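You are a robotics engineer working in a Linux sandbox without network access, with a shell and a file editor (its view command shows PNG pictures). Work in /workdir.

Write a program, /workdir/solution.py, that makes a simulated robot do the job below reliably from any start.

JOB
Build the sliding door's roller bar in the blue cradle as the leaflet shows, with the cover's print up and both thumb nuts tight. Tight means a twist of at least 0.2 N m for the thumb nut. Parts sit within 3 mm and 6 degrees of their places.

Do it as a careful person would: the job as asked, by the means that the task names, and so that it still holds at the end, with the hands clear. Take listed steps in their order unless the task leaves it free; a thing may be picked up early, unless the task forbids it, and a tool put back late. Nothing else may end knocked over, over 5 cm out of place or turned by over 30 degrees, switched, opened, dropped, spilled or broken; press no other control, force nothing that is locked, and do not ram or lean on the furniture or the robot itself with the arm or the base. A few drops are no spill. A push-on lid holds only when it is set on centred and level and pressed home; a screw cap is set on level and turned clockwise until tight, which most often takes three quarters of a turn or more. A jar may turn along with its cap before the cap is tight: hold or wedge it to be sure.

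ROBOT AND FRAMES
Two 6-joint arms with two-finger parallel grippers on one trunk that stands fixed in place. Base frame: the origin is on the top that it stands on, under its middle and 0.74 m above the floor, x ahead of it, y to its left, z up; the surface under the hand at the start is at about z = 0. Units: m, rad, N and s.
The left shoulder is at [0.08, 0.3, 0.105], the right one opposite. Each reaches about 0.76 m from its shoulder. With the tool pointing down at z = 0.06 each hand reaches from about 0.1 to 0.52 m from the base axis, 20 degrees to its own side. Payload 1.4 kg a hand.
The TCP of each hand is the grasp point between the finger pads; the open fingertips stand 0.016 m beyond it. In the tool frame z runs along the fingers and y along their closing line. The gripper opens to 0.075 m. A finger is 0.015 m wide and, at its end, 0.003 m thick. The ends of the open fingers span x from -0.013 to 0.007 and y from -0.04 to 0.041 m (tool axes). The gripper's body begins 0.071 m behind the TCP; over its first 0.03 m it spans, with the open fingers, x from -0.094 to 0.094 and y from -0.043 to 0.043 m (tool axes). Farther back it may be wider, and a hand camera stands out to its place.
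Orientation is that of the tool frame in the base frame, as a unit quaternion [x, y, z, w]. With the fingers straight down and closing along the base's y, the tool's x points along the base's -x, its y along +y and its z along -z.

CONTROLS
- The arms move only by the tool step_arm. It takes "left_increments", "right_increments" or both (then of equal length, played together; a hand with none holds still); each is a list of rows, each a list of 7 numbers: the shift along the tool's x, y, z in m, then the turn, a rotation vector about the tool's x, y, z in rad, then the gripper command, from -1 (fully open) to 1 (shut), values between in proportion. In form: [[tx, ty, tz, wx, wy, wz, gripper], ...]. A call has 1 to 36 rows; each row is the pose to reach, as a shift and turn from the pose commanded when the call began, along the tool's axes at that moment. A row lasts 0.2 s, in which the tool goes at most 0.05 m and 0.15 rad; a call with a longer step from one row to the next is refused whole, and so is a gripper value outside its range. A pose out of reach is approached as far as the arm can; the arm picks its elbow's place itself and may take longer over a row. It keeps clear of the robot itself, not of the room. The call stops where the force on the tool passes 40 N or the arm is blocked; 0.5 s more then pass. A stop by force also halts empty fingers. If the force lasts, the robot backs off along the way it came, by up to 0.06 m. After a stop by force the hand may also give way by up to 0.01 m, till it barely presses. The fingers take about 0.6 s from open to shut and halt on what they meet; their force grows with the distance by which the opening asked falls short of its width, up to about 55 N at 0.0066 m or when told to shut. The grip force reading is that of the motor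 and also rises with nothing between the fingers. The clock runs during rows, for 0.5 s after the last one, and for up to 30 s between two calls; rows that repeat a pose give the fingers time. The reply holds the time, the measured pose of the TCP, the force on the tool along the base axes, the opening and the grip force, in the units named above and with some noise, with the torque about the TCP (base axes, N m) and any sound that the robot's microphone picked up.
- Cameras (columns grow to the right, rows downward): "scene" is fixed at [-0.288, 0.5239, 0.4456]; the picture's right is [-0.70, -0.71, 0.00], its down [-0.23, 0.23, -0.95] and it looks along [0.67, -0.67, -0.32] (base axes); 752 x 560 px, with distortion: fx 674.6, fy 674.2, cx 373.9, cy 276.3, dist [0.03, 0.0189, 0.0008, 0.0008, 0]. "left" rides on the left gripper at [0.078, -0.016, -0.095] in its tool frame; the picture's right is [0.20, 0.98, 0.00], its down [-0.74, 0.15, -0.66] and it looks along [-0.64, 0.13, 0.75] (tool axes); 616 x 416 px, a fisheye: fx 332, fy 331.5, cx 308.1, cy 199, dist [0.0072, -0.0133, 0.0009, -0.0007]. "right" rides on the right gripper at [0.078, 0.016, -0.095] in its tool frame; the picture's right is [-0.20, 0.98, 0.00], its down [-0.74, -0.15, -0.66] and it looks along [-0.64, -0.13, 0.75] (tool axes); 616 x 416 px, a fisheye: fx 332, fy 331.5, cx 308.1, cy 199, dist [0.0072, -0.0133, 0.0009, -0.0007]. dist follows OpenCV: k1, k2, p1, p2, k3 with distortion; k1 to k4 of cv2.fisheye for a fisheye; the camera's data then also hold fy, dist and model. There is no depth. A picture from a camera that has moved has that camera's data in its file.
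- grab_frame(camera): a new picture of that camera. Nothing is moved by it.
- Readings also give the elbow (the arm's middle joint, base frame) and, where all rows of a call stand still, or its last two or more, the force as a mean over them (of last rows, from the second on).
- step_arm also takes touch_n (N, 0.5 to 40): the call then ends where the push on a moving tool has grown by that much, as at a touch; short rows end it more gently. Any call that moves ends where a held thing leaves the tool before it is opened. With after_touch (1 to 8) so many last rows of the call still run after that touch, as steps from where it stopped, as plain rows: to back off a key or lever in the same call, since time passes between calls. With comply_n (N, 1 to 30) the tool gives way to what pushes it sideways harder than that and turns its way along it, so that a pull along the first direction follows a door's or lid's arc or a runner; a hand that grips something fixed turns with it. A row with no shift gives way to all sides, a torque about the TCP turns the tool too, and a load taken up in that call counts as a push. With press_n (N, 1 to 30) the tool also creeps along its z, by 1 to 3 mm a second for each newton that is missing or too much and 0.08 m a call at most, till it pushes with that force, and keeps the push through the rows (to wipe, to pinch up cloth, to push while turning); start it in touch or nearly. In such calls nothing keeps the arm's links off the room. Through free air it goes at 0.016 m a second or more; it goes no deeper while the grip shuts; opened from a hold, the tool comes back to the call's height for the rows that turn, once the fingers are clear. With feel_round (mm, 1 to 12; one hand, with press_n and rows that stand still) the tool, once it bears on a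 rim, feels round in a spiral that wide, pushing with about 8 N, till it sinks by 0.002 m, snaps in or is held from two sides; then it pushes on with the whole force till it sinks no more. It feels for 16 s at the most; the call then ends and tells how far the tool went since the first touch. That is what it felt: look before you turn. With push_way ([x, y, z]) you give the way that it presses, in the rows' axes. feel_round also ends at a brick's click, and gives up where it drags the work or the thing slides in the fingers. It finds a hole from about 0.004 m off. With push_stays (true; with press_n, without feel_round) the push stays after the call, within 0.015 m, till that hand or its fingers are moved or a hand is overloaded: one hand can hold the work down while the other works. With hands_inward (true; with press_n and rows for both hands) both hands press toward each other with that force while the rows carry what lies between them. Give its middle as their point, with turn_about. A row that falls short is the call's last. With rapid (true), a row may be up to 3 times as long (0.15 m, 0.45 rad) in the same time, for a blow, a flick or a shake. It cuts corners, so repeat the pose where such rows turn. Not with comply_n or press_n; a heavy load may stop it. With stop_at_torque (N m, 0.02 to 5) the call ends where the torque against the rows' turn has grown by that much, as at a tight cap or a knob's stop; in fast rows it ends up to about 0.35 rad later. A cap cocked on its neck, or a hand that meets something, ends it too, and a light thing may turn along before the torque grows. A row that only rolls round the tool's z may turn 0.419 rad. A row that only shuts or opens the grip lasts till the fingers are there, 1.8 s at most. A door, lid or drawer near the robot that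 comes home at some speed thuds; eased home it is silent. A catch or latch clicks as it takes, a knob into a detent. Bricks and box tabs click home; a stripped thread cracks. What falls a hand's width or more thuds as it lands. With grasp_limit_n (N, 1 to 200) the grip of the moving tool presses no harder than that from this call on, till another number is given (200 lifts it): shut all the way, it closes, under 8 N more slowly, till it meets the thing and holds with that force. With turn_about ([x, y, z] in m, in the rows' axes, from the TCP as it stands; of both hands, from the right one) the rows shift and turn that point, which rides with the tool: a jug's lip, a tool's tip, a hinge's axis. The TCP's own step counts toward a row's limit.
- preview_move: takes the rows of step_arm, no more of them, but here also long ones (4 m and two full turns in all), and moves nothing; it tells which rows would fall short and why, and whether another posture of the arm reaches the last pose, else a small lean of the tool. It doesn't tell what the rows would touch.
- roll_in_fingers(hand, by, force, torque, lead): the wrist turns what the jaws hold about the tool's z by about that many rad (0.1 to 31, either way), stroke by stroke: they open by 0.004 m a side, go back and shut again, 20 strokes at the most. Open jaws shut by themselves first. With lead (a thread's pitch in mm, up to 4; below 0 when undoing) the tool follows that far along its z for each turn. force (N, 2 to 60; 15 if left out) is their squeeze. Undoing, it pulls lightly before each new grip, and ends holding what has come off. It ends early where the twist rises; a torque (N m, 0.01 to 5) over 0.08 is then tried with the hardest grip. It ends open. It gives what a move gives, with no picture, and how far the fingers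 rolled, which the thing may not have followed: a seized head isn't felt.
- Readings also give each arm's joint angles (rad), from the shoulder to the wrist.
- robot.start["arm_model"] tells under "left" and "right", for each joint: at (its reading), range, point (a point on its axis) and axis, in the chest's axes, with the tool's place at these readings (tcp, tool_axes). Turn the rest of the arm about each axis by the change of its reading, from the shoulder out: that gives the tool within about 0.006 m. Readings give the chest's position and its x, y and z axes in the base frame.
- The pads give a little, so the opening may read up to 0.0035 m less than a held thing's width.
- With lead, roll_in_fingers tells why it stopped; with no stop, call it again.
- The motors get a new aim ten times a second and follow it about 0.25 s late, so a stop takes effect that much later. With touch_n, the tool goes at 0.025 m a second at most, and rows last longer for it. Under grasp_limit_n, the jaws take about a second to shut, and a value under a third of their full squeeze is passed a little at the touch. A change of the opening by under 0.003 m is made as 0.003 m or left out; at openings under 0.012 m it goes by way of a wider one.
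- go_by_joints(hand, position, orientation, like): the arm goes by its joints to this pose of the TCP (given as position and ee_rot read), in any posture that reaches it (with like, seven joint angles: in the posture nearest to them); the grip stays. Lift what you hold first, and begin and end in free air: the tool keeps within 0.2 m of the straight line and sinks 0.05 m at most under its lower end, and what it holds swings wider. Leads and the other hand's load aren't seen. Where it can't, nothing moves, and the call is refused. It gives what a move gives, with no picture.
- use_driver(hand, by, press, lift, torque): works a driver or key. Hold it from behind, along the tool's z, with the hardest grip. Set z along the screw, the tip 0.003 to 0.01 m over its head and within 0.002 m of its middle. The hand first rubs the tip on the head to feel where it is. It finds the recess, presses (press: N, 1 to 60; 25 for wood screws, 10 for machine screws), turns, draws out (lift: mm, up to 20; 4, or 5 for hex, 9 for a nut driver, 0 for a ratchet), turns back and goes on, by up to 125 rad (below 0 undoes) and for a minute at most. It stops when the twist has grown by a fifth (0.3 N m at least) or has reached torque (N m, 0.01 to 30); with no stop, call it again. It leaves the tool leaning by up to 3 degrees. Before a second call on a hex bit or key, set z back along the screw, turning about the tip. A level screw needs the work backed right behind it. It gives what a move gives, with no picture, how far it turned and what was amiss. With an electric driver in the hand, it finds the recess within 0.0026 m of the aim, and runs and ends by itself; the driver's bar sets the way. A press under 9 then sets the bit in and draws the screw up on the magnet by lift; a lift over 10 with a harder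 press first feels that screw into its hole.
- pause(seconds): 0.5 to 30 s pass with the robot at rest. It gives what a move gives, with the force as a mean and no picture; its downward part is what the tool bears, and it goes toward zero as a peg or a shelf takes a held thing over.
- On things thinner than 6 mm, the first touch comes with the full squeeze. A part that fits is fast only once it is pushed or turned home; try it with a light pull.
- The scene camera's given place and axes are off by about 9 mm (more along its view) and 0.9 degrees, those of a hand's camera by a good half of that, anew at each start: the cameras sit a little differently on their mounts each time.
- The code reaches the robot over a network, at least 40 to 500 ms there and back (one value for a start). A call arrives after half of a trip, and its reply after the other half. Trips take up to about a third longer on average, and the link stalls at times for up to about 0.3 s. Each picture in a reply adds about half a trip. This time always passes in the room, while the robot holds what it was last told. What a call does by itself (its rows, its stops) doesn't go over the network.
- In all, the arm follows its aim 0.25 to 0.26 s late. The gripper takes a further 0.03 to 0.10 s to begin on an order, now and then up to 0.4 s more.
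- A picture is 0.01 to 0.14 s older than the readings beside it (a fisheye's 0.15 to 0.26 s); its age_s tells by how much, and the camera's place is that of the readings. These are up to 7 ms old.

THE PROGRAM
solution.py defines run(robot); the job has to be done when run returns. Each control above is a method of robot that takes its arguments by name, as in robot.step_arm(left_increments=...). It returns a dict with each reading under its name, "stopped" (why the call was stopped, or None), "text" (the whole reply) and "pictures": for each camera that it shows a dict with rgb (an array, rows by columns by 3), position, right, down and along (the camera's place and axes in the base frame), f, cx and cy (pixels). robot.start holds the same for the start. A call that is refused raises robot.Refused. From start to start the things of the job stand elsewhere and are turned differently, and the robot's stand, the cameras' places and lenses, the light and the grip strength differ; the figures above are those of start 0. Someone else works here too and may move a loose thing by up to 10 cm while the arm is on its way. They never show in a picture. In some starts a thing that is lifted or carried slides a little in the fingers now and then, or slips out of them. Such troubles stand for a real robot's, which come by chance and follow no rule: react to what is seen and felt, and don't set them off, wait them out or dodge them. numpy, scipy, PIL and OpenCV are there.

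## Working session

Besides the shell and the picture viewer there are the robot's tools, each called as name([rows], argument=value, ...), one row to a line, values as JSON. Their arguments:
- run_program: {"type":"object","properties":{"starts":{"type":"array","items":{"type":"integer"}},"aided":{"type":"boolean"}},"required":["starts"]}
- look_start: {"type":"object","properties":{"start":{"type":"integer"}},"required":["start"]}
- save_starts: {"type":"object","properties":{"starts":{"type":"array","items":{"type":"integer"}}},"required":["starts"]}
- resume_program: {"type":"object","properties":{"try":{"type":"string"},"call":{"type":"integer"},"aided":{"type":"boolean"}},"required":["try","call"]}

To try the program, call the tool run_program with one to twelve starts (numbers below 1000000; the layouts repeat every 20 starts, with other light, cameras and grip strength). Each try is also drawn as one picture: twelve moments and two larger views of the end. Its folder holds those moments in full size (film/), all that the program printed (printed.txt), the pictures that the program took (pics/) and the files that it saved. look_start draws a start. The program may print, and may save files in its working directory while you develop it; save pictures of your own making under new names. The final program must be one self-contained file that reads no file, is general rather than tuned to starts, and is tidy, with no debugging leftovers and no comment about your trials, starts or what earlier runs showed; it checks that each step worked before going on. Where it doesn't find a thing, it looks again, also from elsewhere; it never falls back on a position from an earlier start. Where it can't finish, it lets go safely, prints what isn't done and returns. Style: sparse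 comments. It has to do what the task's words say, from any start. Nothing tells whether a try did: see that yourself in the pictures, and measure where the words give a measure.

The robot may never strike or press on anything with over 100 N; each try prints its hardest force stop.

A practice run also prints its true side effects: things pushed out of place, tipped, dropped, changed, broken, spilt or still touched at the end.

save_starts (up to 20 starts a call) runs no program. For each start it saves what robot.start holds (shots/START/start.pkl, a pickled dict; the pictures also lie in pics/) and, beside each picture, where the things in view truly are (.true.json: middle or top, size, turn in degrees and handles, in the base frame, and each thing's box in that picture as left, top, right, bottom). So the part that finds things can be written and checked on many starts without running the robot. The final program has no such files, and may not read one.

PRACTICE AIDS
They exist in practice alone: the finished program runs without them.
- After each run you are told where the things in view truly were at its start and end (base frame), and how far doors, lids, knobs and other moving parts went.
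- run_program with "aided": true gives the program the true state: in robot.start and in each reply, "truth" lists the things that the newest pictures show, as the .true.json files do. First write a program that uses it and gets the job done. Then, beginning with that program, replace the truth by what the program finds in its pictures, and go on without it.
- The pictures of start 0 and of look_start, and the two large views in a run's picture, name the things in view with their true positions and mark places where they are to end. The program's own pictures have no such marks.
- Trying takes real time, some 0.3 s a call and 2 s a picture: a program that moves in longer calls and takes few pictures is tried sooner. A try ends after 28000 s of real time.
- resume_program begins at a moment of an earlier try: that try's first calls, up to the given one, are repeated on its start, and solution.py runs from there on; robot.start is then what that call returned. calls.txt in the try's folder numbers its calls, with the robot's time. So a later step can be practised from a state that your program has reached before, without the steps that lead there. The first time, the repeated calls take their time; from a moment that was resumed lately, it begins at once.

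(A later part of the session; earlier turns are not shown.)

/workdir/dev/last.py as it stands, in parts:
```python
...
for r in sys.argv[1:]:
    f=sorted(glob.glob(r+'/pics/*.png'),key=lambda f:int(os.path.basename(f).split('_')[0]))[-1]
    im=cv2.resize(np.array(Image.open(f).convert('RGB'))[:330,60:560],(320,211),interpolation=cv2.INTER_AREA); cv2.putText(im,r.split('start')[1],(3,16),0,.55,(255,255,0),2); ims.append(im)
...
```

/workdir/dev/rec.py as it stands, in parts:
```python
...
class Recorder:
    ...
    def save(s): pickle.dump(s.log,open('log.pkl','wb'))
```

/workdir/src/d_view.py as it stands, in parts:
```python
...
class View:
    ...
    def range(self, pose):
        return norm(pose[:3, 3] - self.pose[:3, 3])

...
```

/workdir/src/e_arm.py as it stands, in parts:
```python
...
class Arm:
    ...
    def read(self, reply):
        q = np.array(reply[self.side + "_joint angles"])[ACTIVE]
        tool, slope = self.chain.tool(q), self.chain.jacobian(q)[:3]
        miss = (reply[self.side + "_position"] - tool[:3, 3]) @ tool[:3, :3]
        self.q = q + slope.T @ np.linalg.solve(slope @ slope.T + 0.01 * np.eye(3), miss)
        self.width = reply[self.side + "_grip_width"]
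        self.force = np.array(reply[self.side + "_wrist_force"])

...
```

View /tmp/m.png

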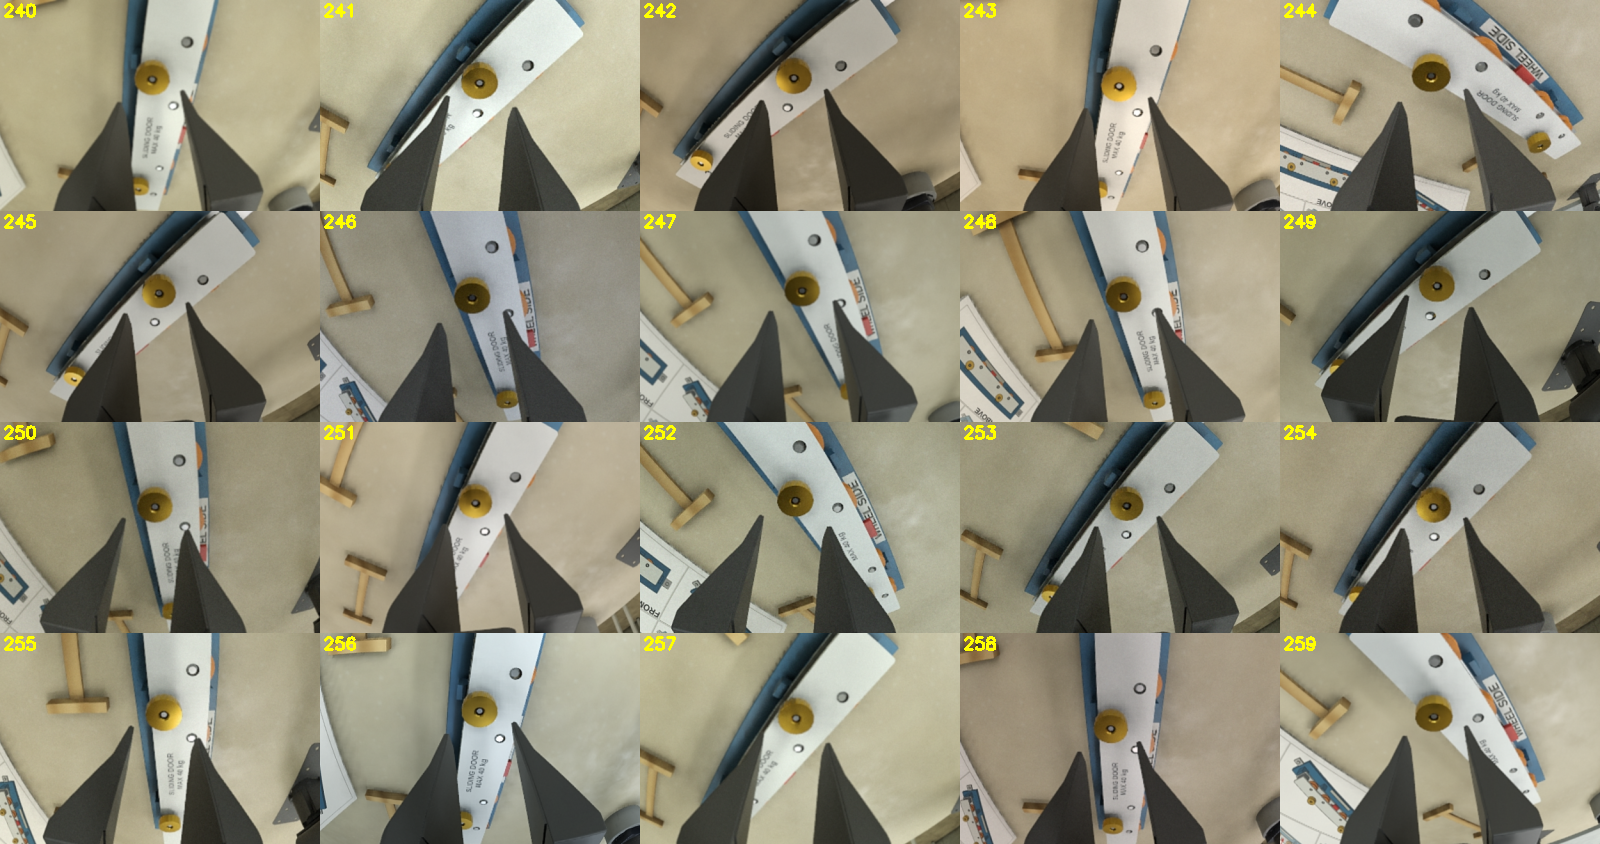

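View /tmp/fd.png

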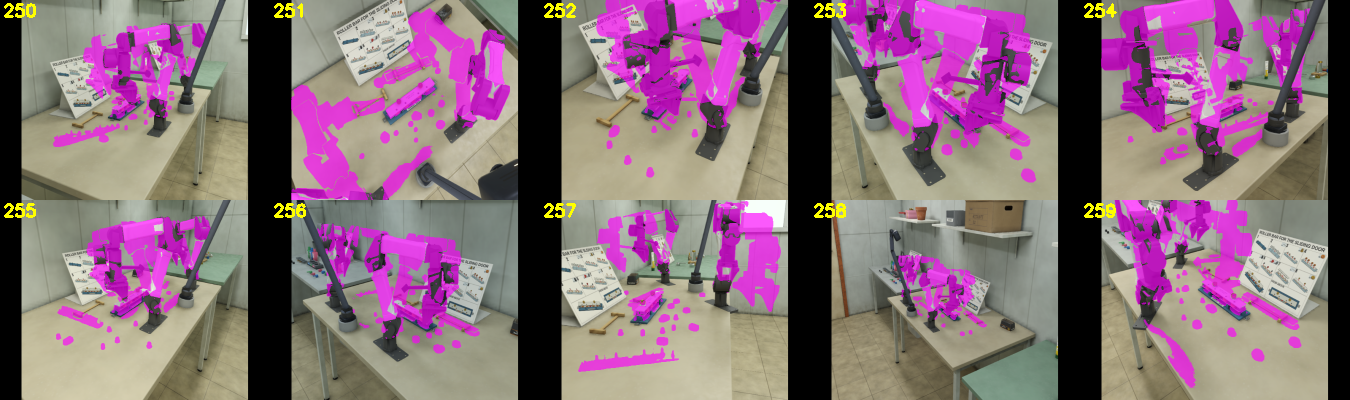

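```bash
cd /workdir; cat > dev/shut.py <<'E'
"""shut.py runs... : pictures with shut fingers (slip or rake) -> /tmp/m.png"""
import sys,glob,cv2,numpy as np,os
from PIL import Image
ims=[]
for r in sys.argv[1:]:
    for f in sorted(glob.glob(r+'/pics/*.png'),key=lambda f:int(os.path.basename(f).split('_')[0]))[3:]:
        im=np.array(Image.open(f).convert('RGB')); g=cv2.GaussianBlur(im.max(2),(0,0),1.5)
        dark=(g<np.percentile(g[370:400,250:380],50)+45).astype(np.uint8)
        n,l=cv2.connectedComponents(dark); m=l==l[390,310]
        w=[np.ptp(np.nonzero(m[y,120:500])[0]) if m[y,120:500].any() else 0 for y in (215,235,255)]
        gap=[w[k]+1-m[y,120:500].sum() for k,y in enumerate((215,235,255))]
        if max(gap)<6 and 0<w[2]<175:
            n=r.split('start')[1]+':'+os.path.basename(f)[:-4]; print(n,w,gap)
            im=cv2.resize(im,(320,216),interpolation=cv2.INTER_AREA); cv2.putText(im,n,(3,16),0,.55,(255,255,0),2); ims.append(im)
ims+=[ims[0]*0]*(-len(ims)%5); Image.fromarray(np.vstack([np.hstack(ims[i:i+5]) for i in range(0,len(ims),5)])).save('/tmp/m.png')
E
python3 dev/shut.py runs/043_* runs/044_*
```

```text
240:061_left [np.int64(53), np.int64(78), np.int64(104)] [np.int64(0), np.int64(4), np.int64(5)]
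240:065_left [np.int64(55), np.int64(77), np.int64(104)] [np.int64(4), np.int64(4), np.int64(5)]
240:068_left [np.int64(55), np.int64(77), np.int64(103)] [np.int64(4), np.int64(4), np.int64(4)]
240:070_left [np.int64(53), np.int64(78), np.int64(104)] [np.int64(3), np.int64(4), np.int64(5)]
240:074_left [np.int64(55), np.int64(77), np.int64(104)] [np.int64(3), np.int64(3), np.int64(5)]
240:393_right [np.int64(63), np.int64(92), np.int64(120)] [np.int64(0), np.int64(0), np.int64(0)]
241:221_left [np.int64(50), np.int64(78), np.int64(104)] [np.int64(0), np.int64(0), np.int64(0)]
241:229_left [np.int64(52), np.int64(78), np.int64(107)] [np.int64(0), np.int64(0), np.int64(0)]
241:233_left [np.int64(51), np.int64(78), np.int64(105)] [np.int64(0), np.int64(0), np.int64(0)]
241:237_left [np.int64(51), np.int64(78), np.int64(105)] [np.int64(0), np.int64(0), np.int64(0)]
241:244_left [np.int64(51), np.int64(78), np.int64(105)] [np.int64(0), np.int64(0), np.int64(0)]
241:248_left [np.int64(60), np.int64(79), np.int64(114)] [np.int64(0), np.int64(0), np.int64(0)]
242:063_left [np.int64(69), np.int64(95), np.int64(121)] [np.int64(0), np.int64(0), np.int64(0)]
242:065_left [np.int64(74), np.int64(95), np.int64(122)] [np.int64(0), np.int64(0), np.int64(0)]
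243:080_left [np.int64(61), np.int64(65), np.int64(89)] [np.int64(0), np.int64(0), np.int64(0)]
245:374_right [np.int64(65), np.int64(94), np.int64(121)] [np.int64(0), np.int64(0), np.int64(0)]
246:045_right [0, 0, np.int64(5)] [np.int64(1), np.int64(1), np.int64(0)]
246:078_right [np.int64(127), np.int64(141), np.int64(137)] [np.int64(0), np.int64(0), np.int64(5)]
246:083_right [np.int64(123), np.int64(138), np.int64(140)] [np.int64(2), np.int64(0), np.int64(4)]
246:089_right [np.int64(128), np.int64(140), np.int64(155)] [np.int64(0), np.int64(0), np.int64(0)]
251:064_left [np.int64(69), np.int64(95), np.int64(129)] [np.int64(2), np.int64(0), np.int64(4)]
251:067_left [np.int64(70), np.int64(95), np.int64(124)] [np.int64(2), np.int64(0), np.int64(4)]
251:069_left [np.int64(69), np.int64(95), np.int64(128)] [np.int64(2), np.int64(0), np.int64(4)]
251:072_left [np.int64(69), np.int64(95), np.int64(129)] [np.int64(2), np.int64(0), np.int64(4)]
251:076_left [np.int64(69), np.int64(95), np.int64(127)] [np.int64(2), np.int64(0), np.int64(3)]
254:107_right [np.int64(70), np.int64(96), np.int64(125)] [np.int64(0), np.int64(0), np.int64(0)]
254:109_right [np.int64(70), np.int64(96), np.int64(125)] [np.int64(0), np.int64(0), np.int64(0)]
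254:112_right [np.int64(71), np.int64(97), np.int64(126)] [np.int64(0), np.int64(0), np.int64(0)]
254:114_right [np.int64(70), np.int64(97), np.int64(125)] [np.int64(0), np.int64(0), np.int64(0)]
256:062_left [np.int64(63), np.int64(90), np.int64(118)] [np.int64(0), np.int64(0), np.int64(0)]
257:052_left [np.int64(42), np.int64(69), np.int64(96)] [np.int64(0), np.int64(0), np.int64(0)]
257:058_left [np.int64(42), np.int64(69), np.int64(96)] [np.int64(0), np.int64(0), np.int64(0)]
257:095_left [np.int64(62), np.int64(90), np.int64(117)] [np.int64(0), np.int64(3), np.int64(5)]
257:097_left [np.int64(63), np.int64(90), np.int64(117)] [np.int64(0), np.int64(3), np.int64(5)]
257:099_left [np.int64(64), np.int64(91), np.int64(117)] [np.int64(0), np.int64(2), np.int64(5)]
259:229_right [np.int64(98), np.int64(101), np.int64(118)] [np.int64(0), np.int64(0), np.int64(0)]
259:233_right [np.int64(63), np.int64(90), np.int64(117)] [np.int64(0), np.int64(0), np.int64(0)]
```

View /tmp/m.png

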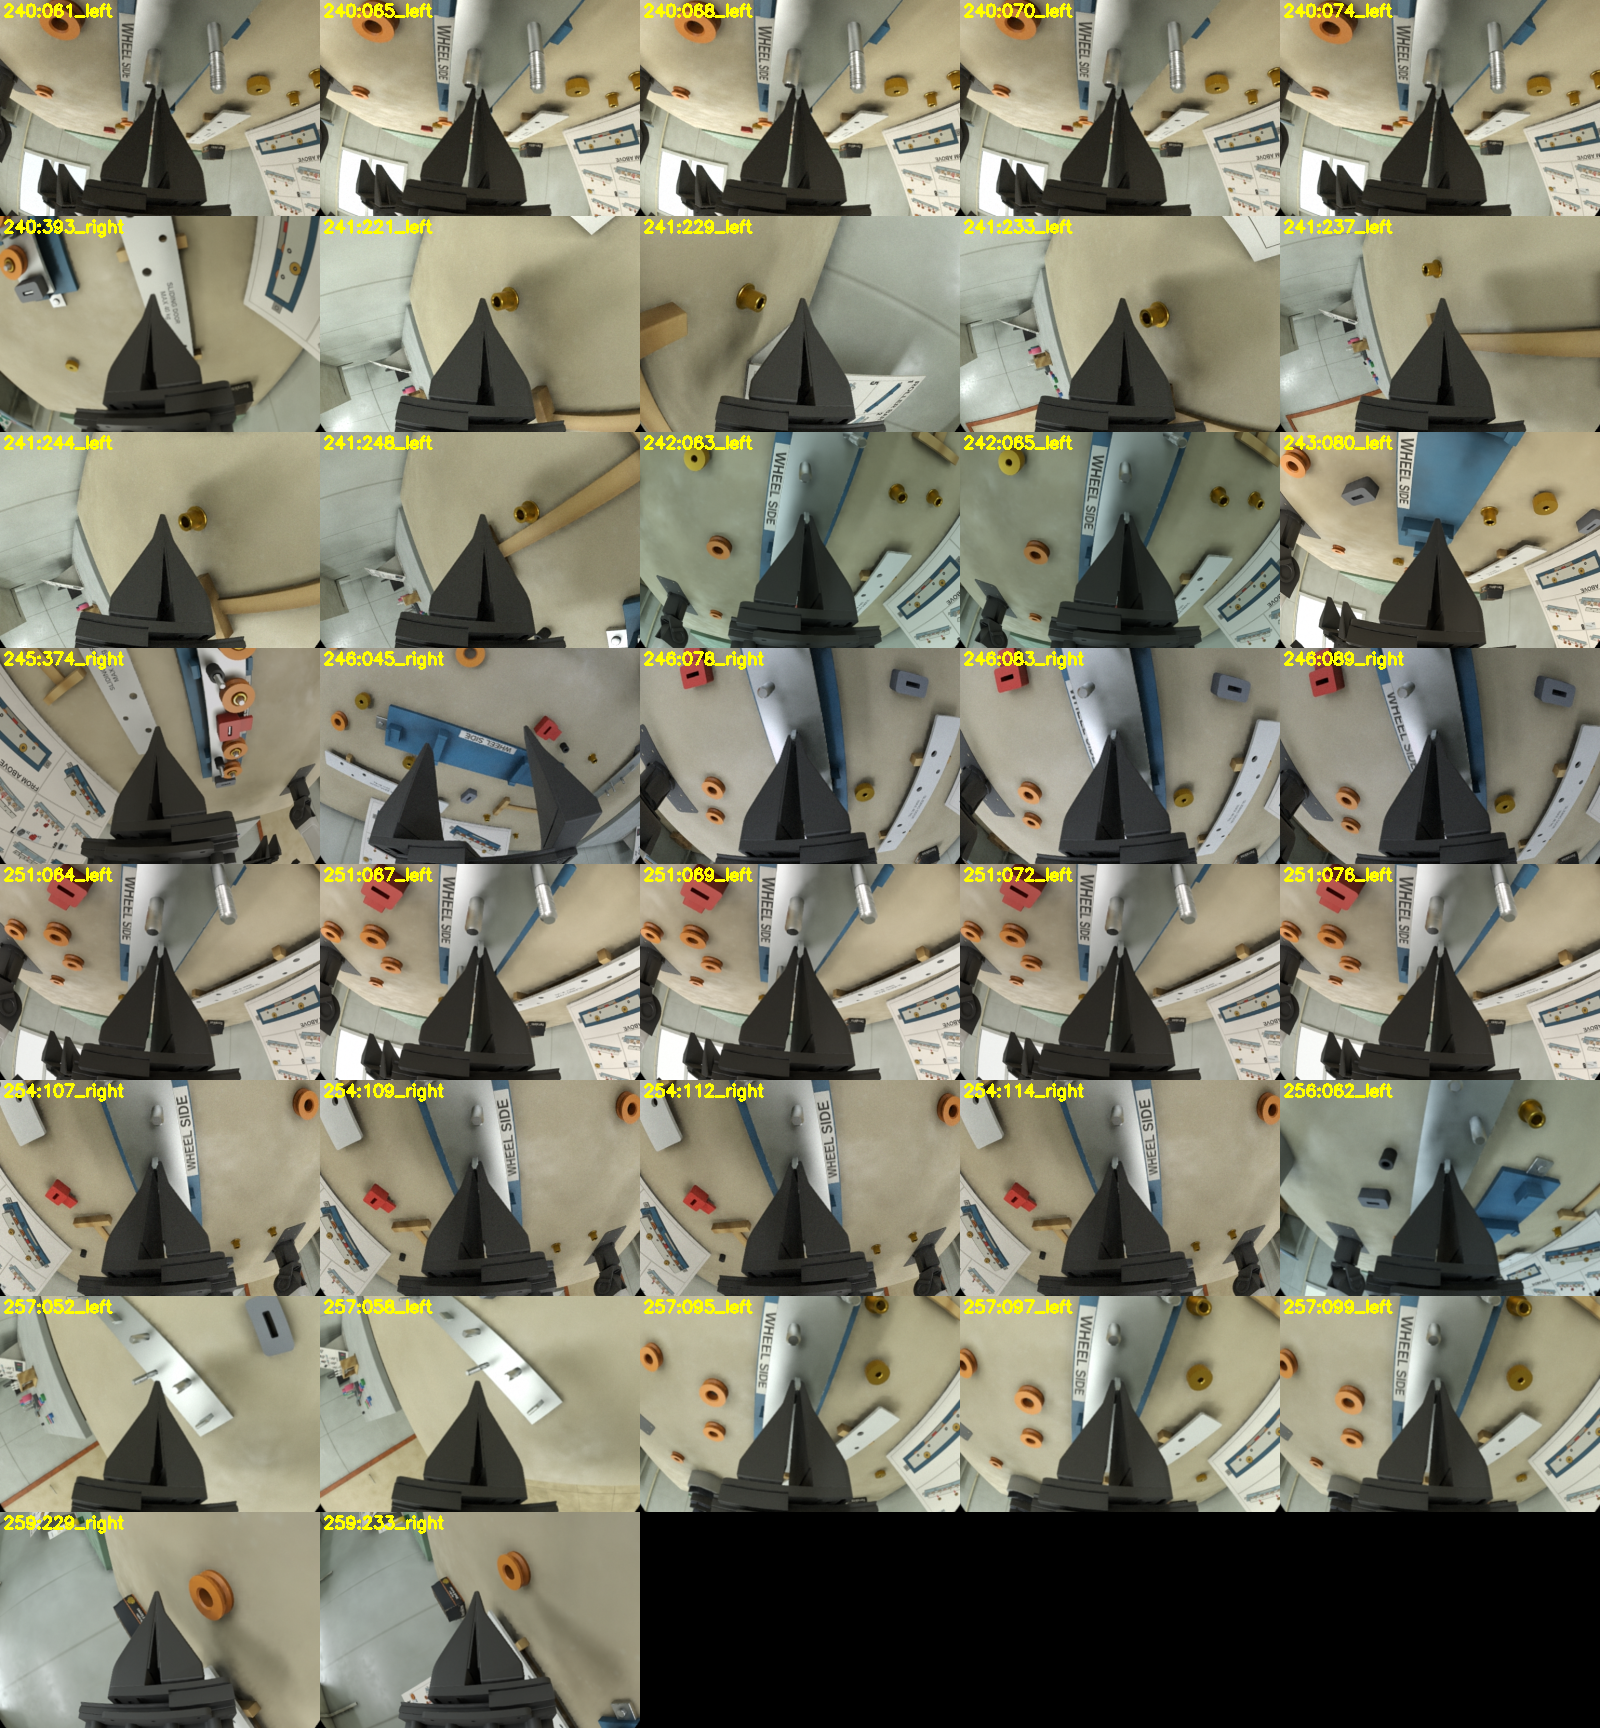

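```bash
cd /workdir; cat > /tmp/q.py <<'E'
import sys,glob,cv2,numpy as np,os
from PIL import Image
def pics(r): return sorted(glob.glob(r+'/pics/*.png'),key=lambda f:int(os.path.basename(f).split('_')[0]))[3:]
def tile(r,f,W=266):
    im=cv2.resize(np.array(Image.open(f).convert('RGB')),(W,W*416//616),interpolation=cv2.INTER_AREA); cv2.putText(im,r.split('start')[1]+':'+os.path.basename(f)[:-4],(3,16),0,.5,(255,255,0),2); return im
def sheet(ims,C,p):
    ims+=[ims[0]*0]*(-len(ims)%C); Image.fromarray(np.vstack([np.hstack(ims[i:i+C]) for i in range(0,len(ims),C)])).save(p)
ims=[]
for r,n in(('runs/043_start240',393),('runs/043_start243',80)):
    P=pics(r); k=[int(os.path.basename(f)[:3]) for f in P].index(n); ims+=[tile(r,f) for f in P[k-1:k+5]]
for r in ('runs/043_start249','runs/044_start253','runs/044_start254'):
    P=pics(r); ims+=[tile(r,P[k]) for k in (-45,-43)]
for r in ('runs/044_start252','runs/044_start259'):
    P=pics(r); ims+=[tile(r,P[k]) for k in (-21,-19,-17)]
sheet(ims,6,'/tmp/m.png')
# looser search: the narrowest finger silhouettes of each run and side
ims=[]
for r in sorted(glob.glob('runs/04[34]_*')):
    for side in('left','right'):
        P=[f for f in pics(r) if side in f]; G=np.array([cv2.GaussianBlur(np.array(Image.open(f).convert('RGB')).max(2),(0,0),1.5) for f in P])
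        ref=np.median(G[:,375:400,250:380],(1,2)); dark=G<(ref+30)[:,None,None]
        span=np.array([np.ptp(np.nonzero(d[262:282,130:490].mean(0)>.9)[0]) if (d[262:282,130:490].mean(0)>.9).any() else 999 for d in dark])
        o=np.argsort(span)[:12]; print(r[-3:],side[0],' '.join('%s:%d'%(os.path.basename(P[k])[:3],span[k]) for k in o if span[k]<165))
E
python3 /tmp/q.py
```

```text
240 l 070:112 074:112 065:113 061:113 068:113
240 r 393:129
241 l 221:114 233:114 237:114 244:114 229:115 248:118 137:137 131:142 126:142 129:142 133:143
241 r 
242 l 063:132 065:132 069:134 140:160 302:160 309:160 089:161 284:161 287:161 091:162 282:162 158:163
242 r 
243 l 080:99 107:118 111:118 109:119 114:119 117:119 347:154
243 r 137:163 217:163 332:163 329:163 220:164 364:164 140:164 135:164
244 l 272:162
244 r 069:155 065:157 063:159
245 l 
245 r 374:130
246 l 326:141
246 r 085:136 083:136 089:137 081:138 078:138 342:149 309:150 348:150 312:150 209:151 211:151 170:151
247 l 
247 r 076:152 085:152 081:152 079:152
248 l 176:157
248 r 077:135 088:135 085:135 082:135 080:136 154:164 152:164 150:164 292:164
249 l 
249 r 
250 l 277:20 126:22 130:22 300:23 305:23 282:24 279:25 080:26 128:26 295:26 298:26 106:26
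250 r 
251 l 069:133 072:133 064:133 076:135 067:136
251 r 
252 l 
252 r 089:161 086:161 084:163 080:163 092:163
253 l 
253 r 083:146 085:146 087:146 091:146
254 l 
254 r 112:86 107:97 109:107 114:112 117:133
255 l 394:119 389:120
255 r 
256 l 062:115 178:156 117:157 112:157 114:157
256 r 088:25 093:29 090:29 096:29 085:30
257 l 058:105 052:105 095:127 097:128 099:128 102:128 105:129 185:157 200:157 206:157 333:157 147:158
257 r 
258 l 
258 r 073:98 062:98 065:122 067:123 143:124 116:125 070:126 114:126 312:126 120:127 314:127 137:127
259 l 
259 r 229:128 067:149 062:149 070:149 064:150 233:162
```

View /tmp/m.png

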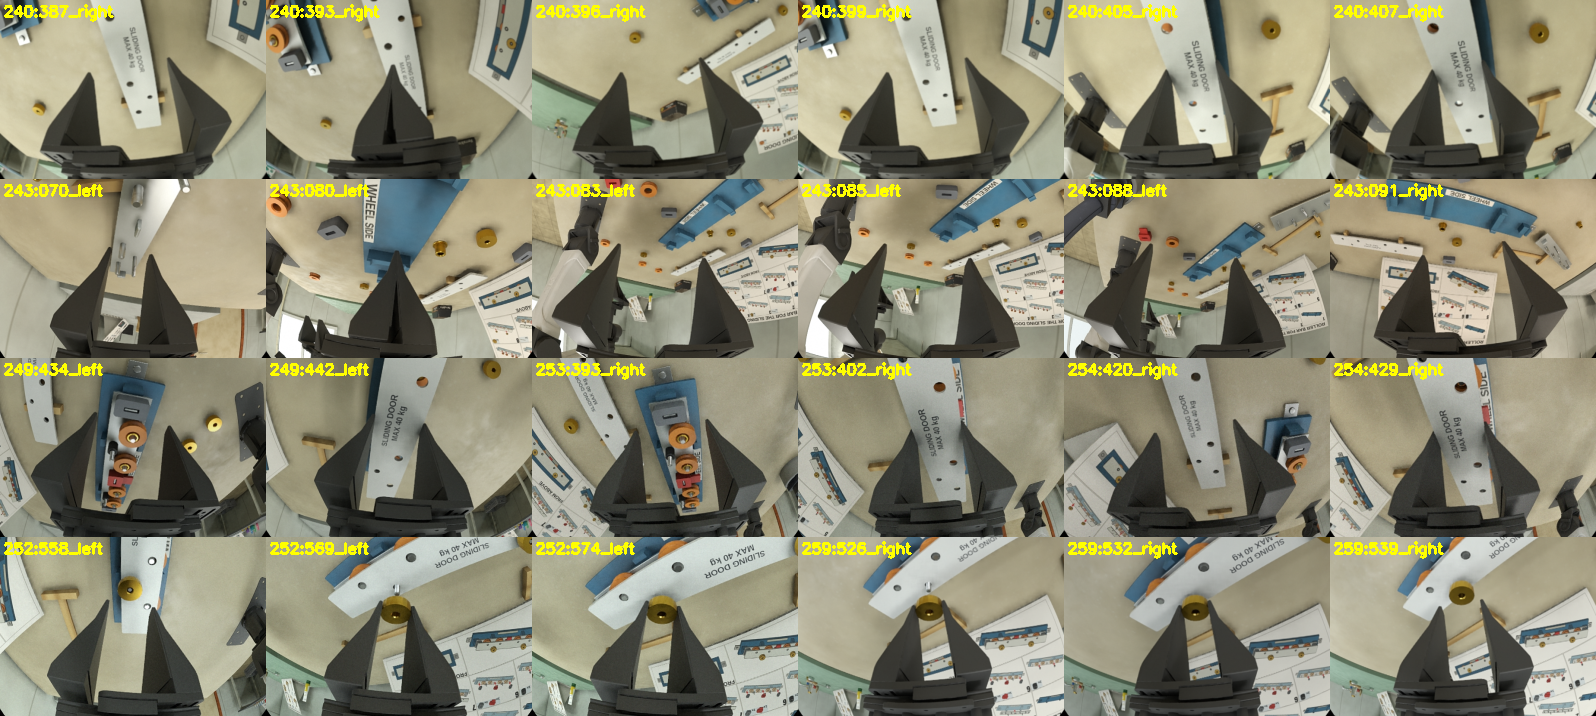

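```bash
cd /workdir; cat > /tmp/q2.py <<'E'
exec(open('/tmp/q.py').read().split("ims=[]")[0])
ims=[]
for s,n in((255,389),(255,394),(246,326),(243,347),(244,272),(248,176),(256,178),(246,342),(258,73)):
    r=glob.glob('runs/04[34]_start%d'%s)[0]; ims+=[tile(r,f) for f in pics(r) if int(os.path.basename(f)[:3])==n]
r='runs/044_start259'; P=pics(r); ims+=[tile(r,P[k]) for k in (-25,-24,-23)]
sheet(ims,6,'/tmp/a.png')
ims=[]
for s,side in((250,'left'),(256,'right'),(258,'right'),(249,'left')):
    r=glob.glob('runs/04[34]_start%d'%s)[0]
    for f in [f for f in pics(r)[16:] if side in f]:
        im=cv2.resize(np.array(Image.open(f).convert('RGB'))[120:300,200:420],(50,41),interpolation=cv2.INTER_AREA); ims.append(im)
    ims+=[ims[0]*0]*(-len(ims)%32)
sheet(ims,32,'/tmp/b.png')
a,b=(np.array(Image.open(p)) for p in('/tmp/a.png','/tmp/b.png')); Image.fromarray(np.vstack([a,b[:,:a.shape[1]]])).save('/tmp/m.png')
E
python3 /tmp/q2.py
```

```text
(no output)
```

View /tmp/m.png

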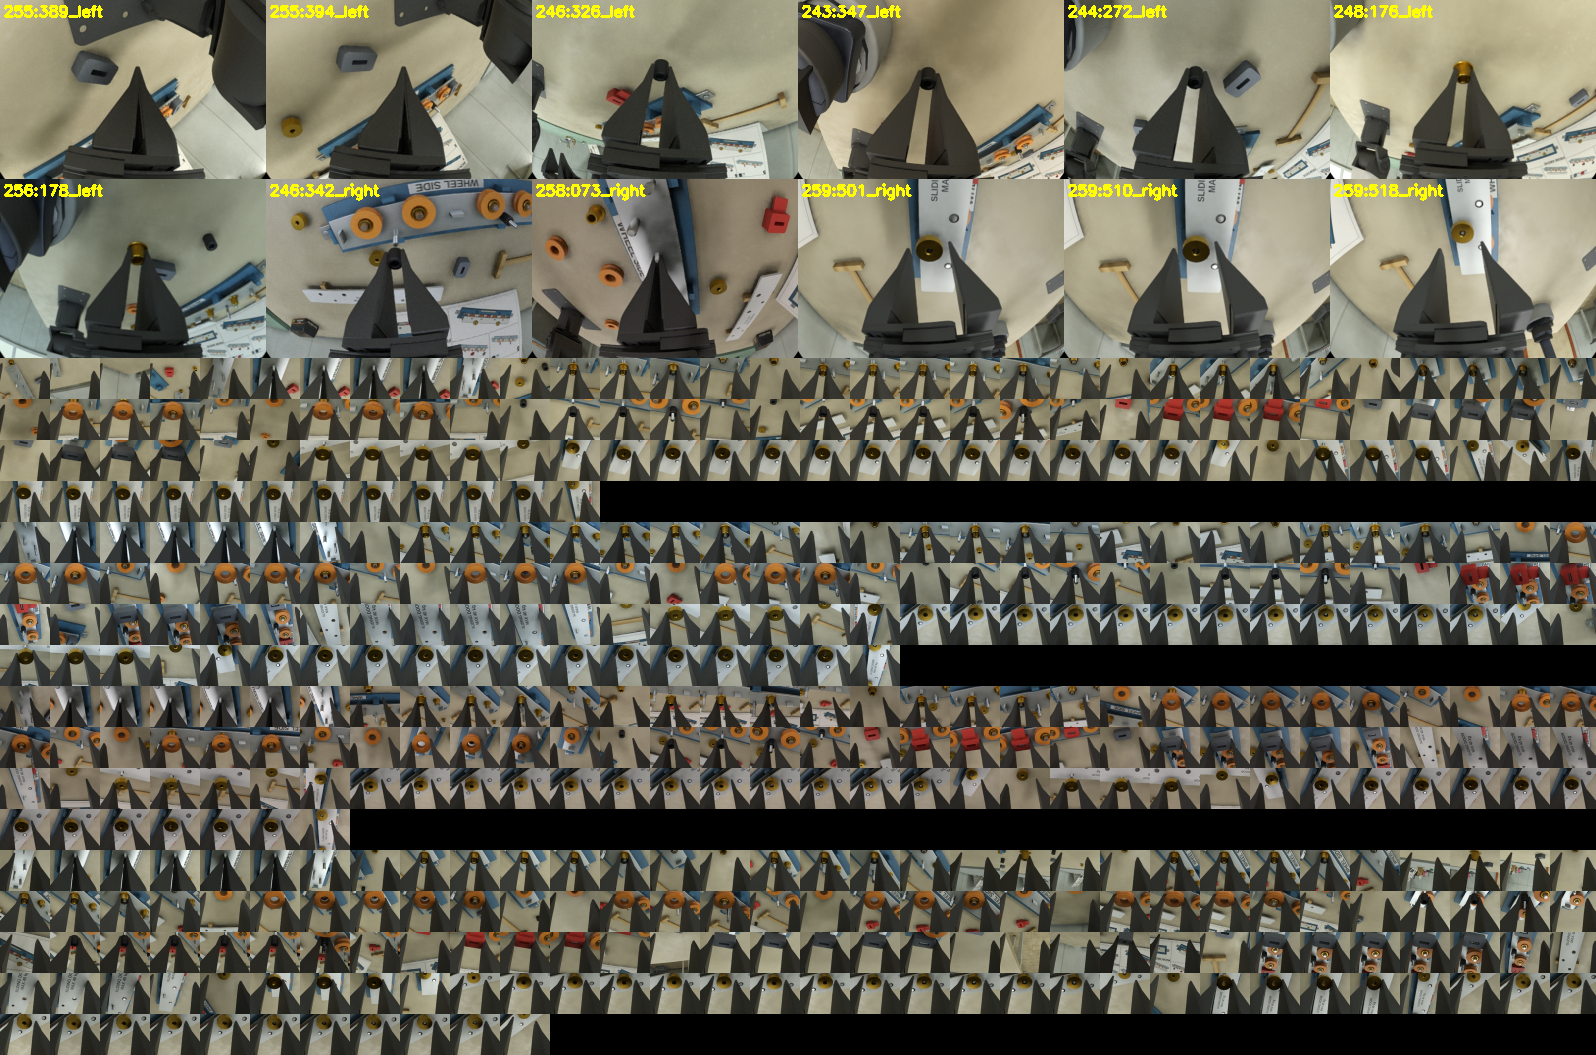

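```bash
cd /workdir; cmp solution.py runs/043_start240/solution.py && cmp solution.py runs/044_start259/solution.py && echo identical; python3 dev/lint.py; grep -n "open(\|pickle\|truth\|imwrite\|\.save\|print(\|^import\|^from" solution.py; cat runs/04[34]_*/printed.txt | sort | uniq -c
```

```text
identical
long []
unused ['_', 'run'] []
undefined set()
words [] 2236
1:import collections
2:import contextlib
3:import copy
4:import functools
5:import itertools
7:import cv2
8:import numpy as np
9:from scipy.spatial import ConvexHull
10:from scipy.spatial.transform import Rotation
1084:    def footprint(things, margin):
1093:        self.trodden |= self.footprint([t for t in self.all(*LONG) if not t.holder], 0.025)
1161:            self.votes[self.footprint([thing], 0.03), thing.shape.colour] = 0
2213:                print("Interrupted by", repr(error))
2233:        print("Stopped by", repr(error))
2235:    print(f"Not done: {left}." if left else "The roller bar is built and both nuts are tight.")
     20 The roller bar is built and both nuts are tight.
```

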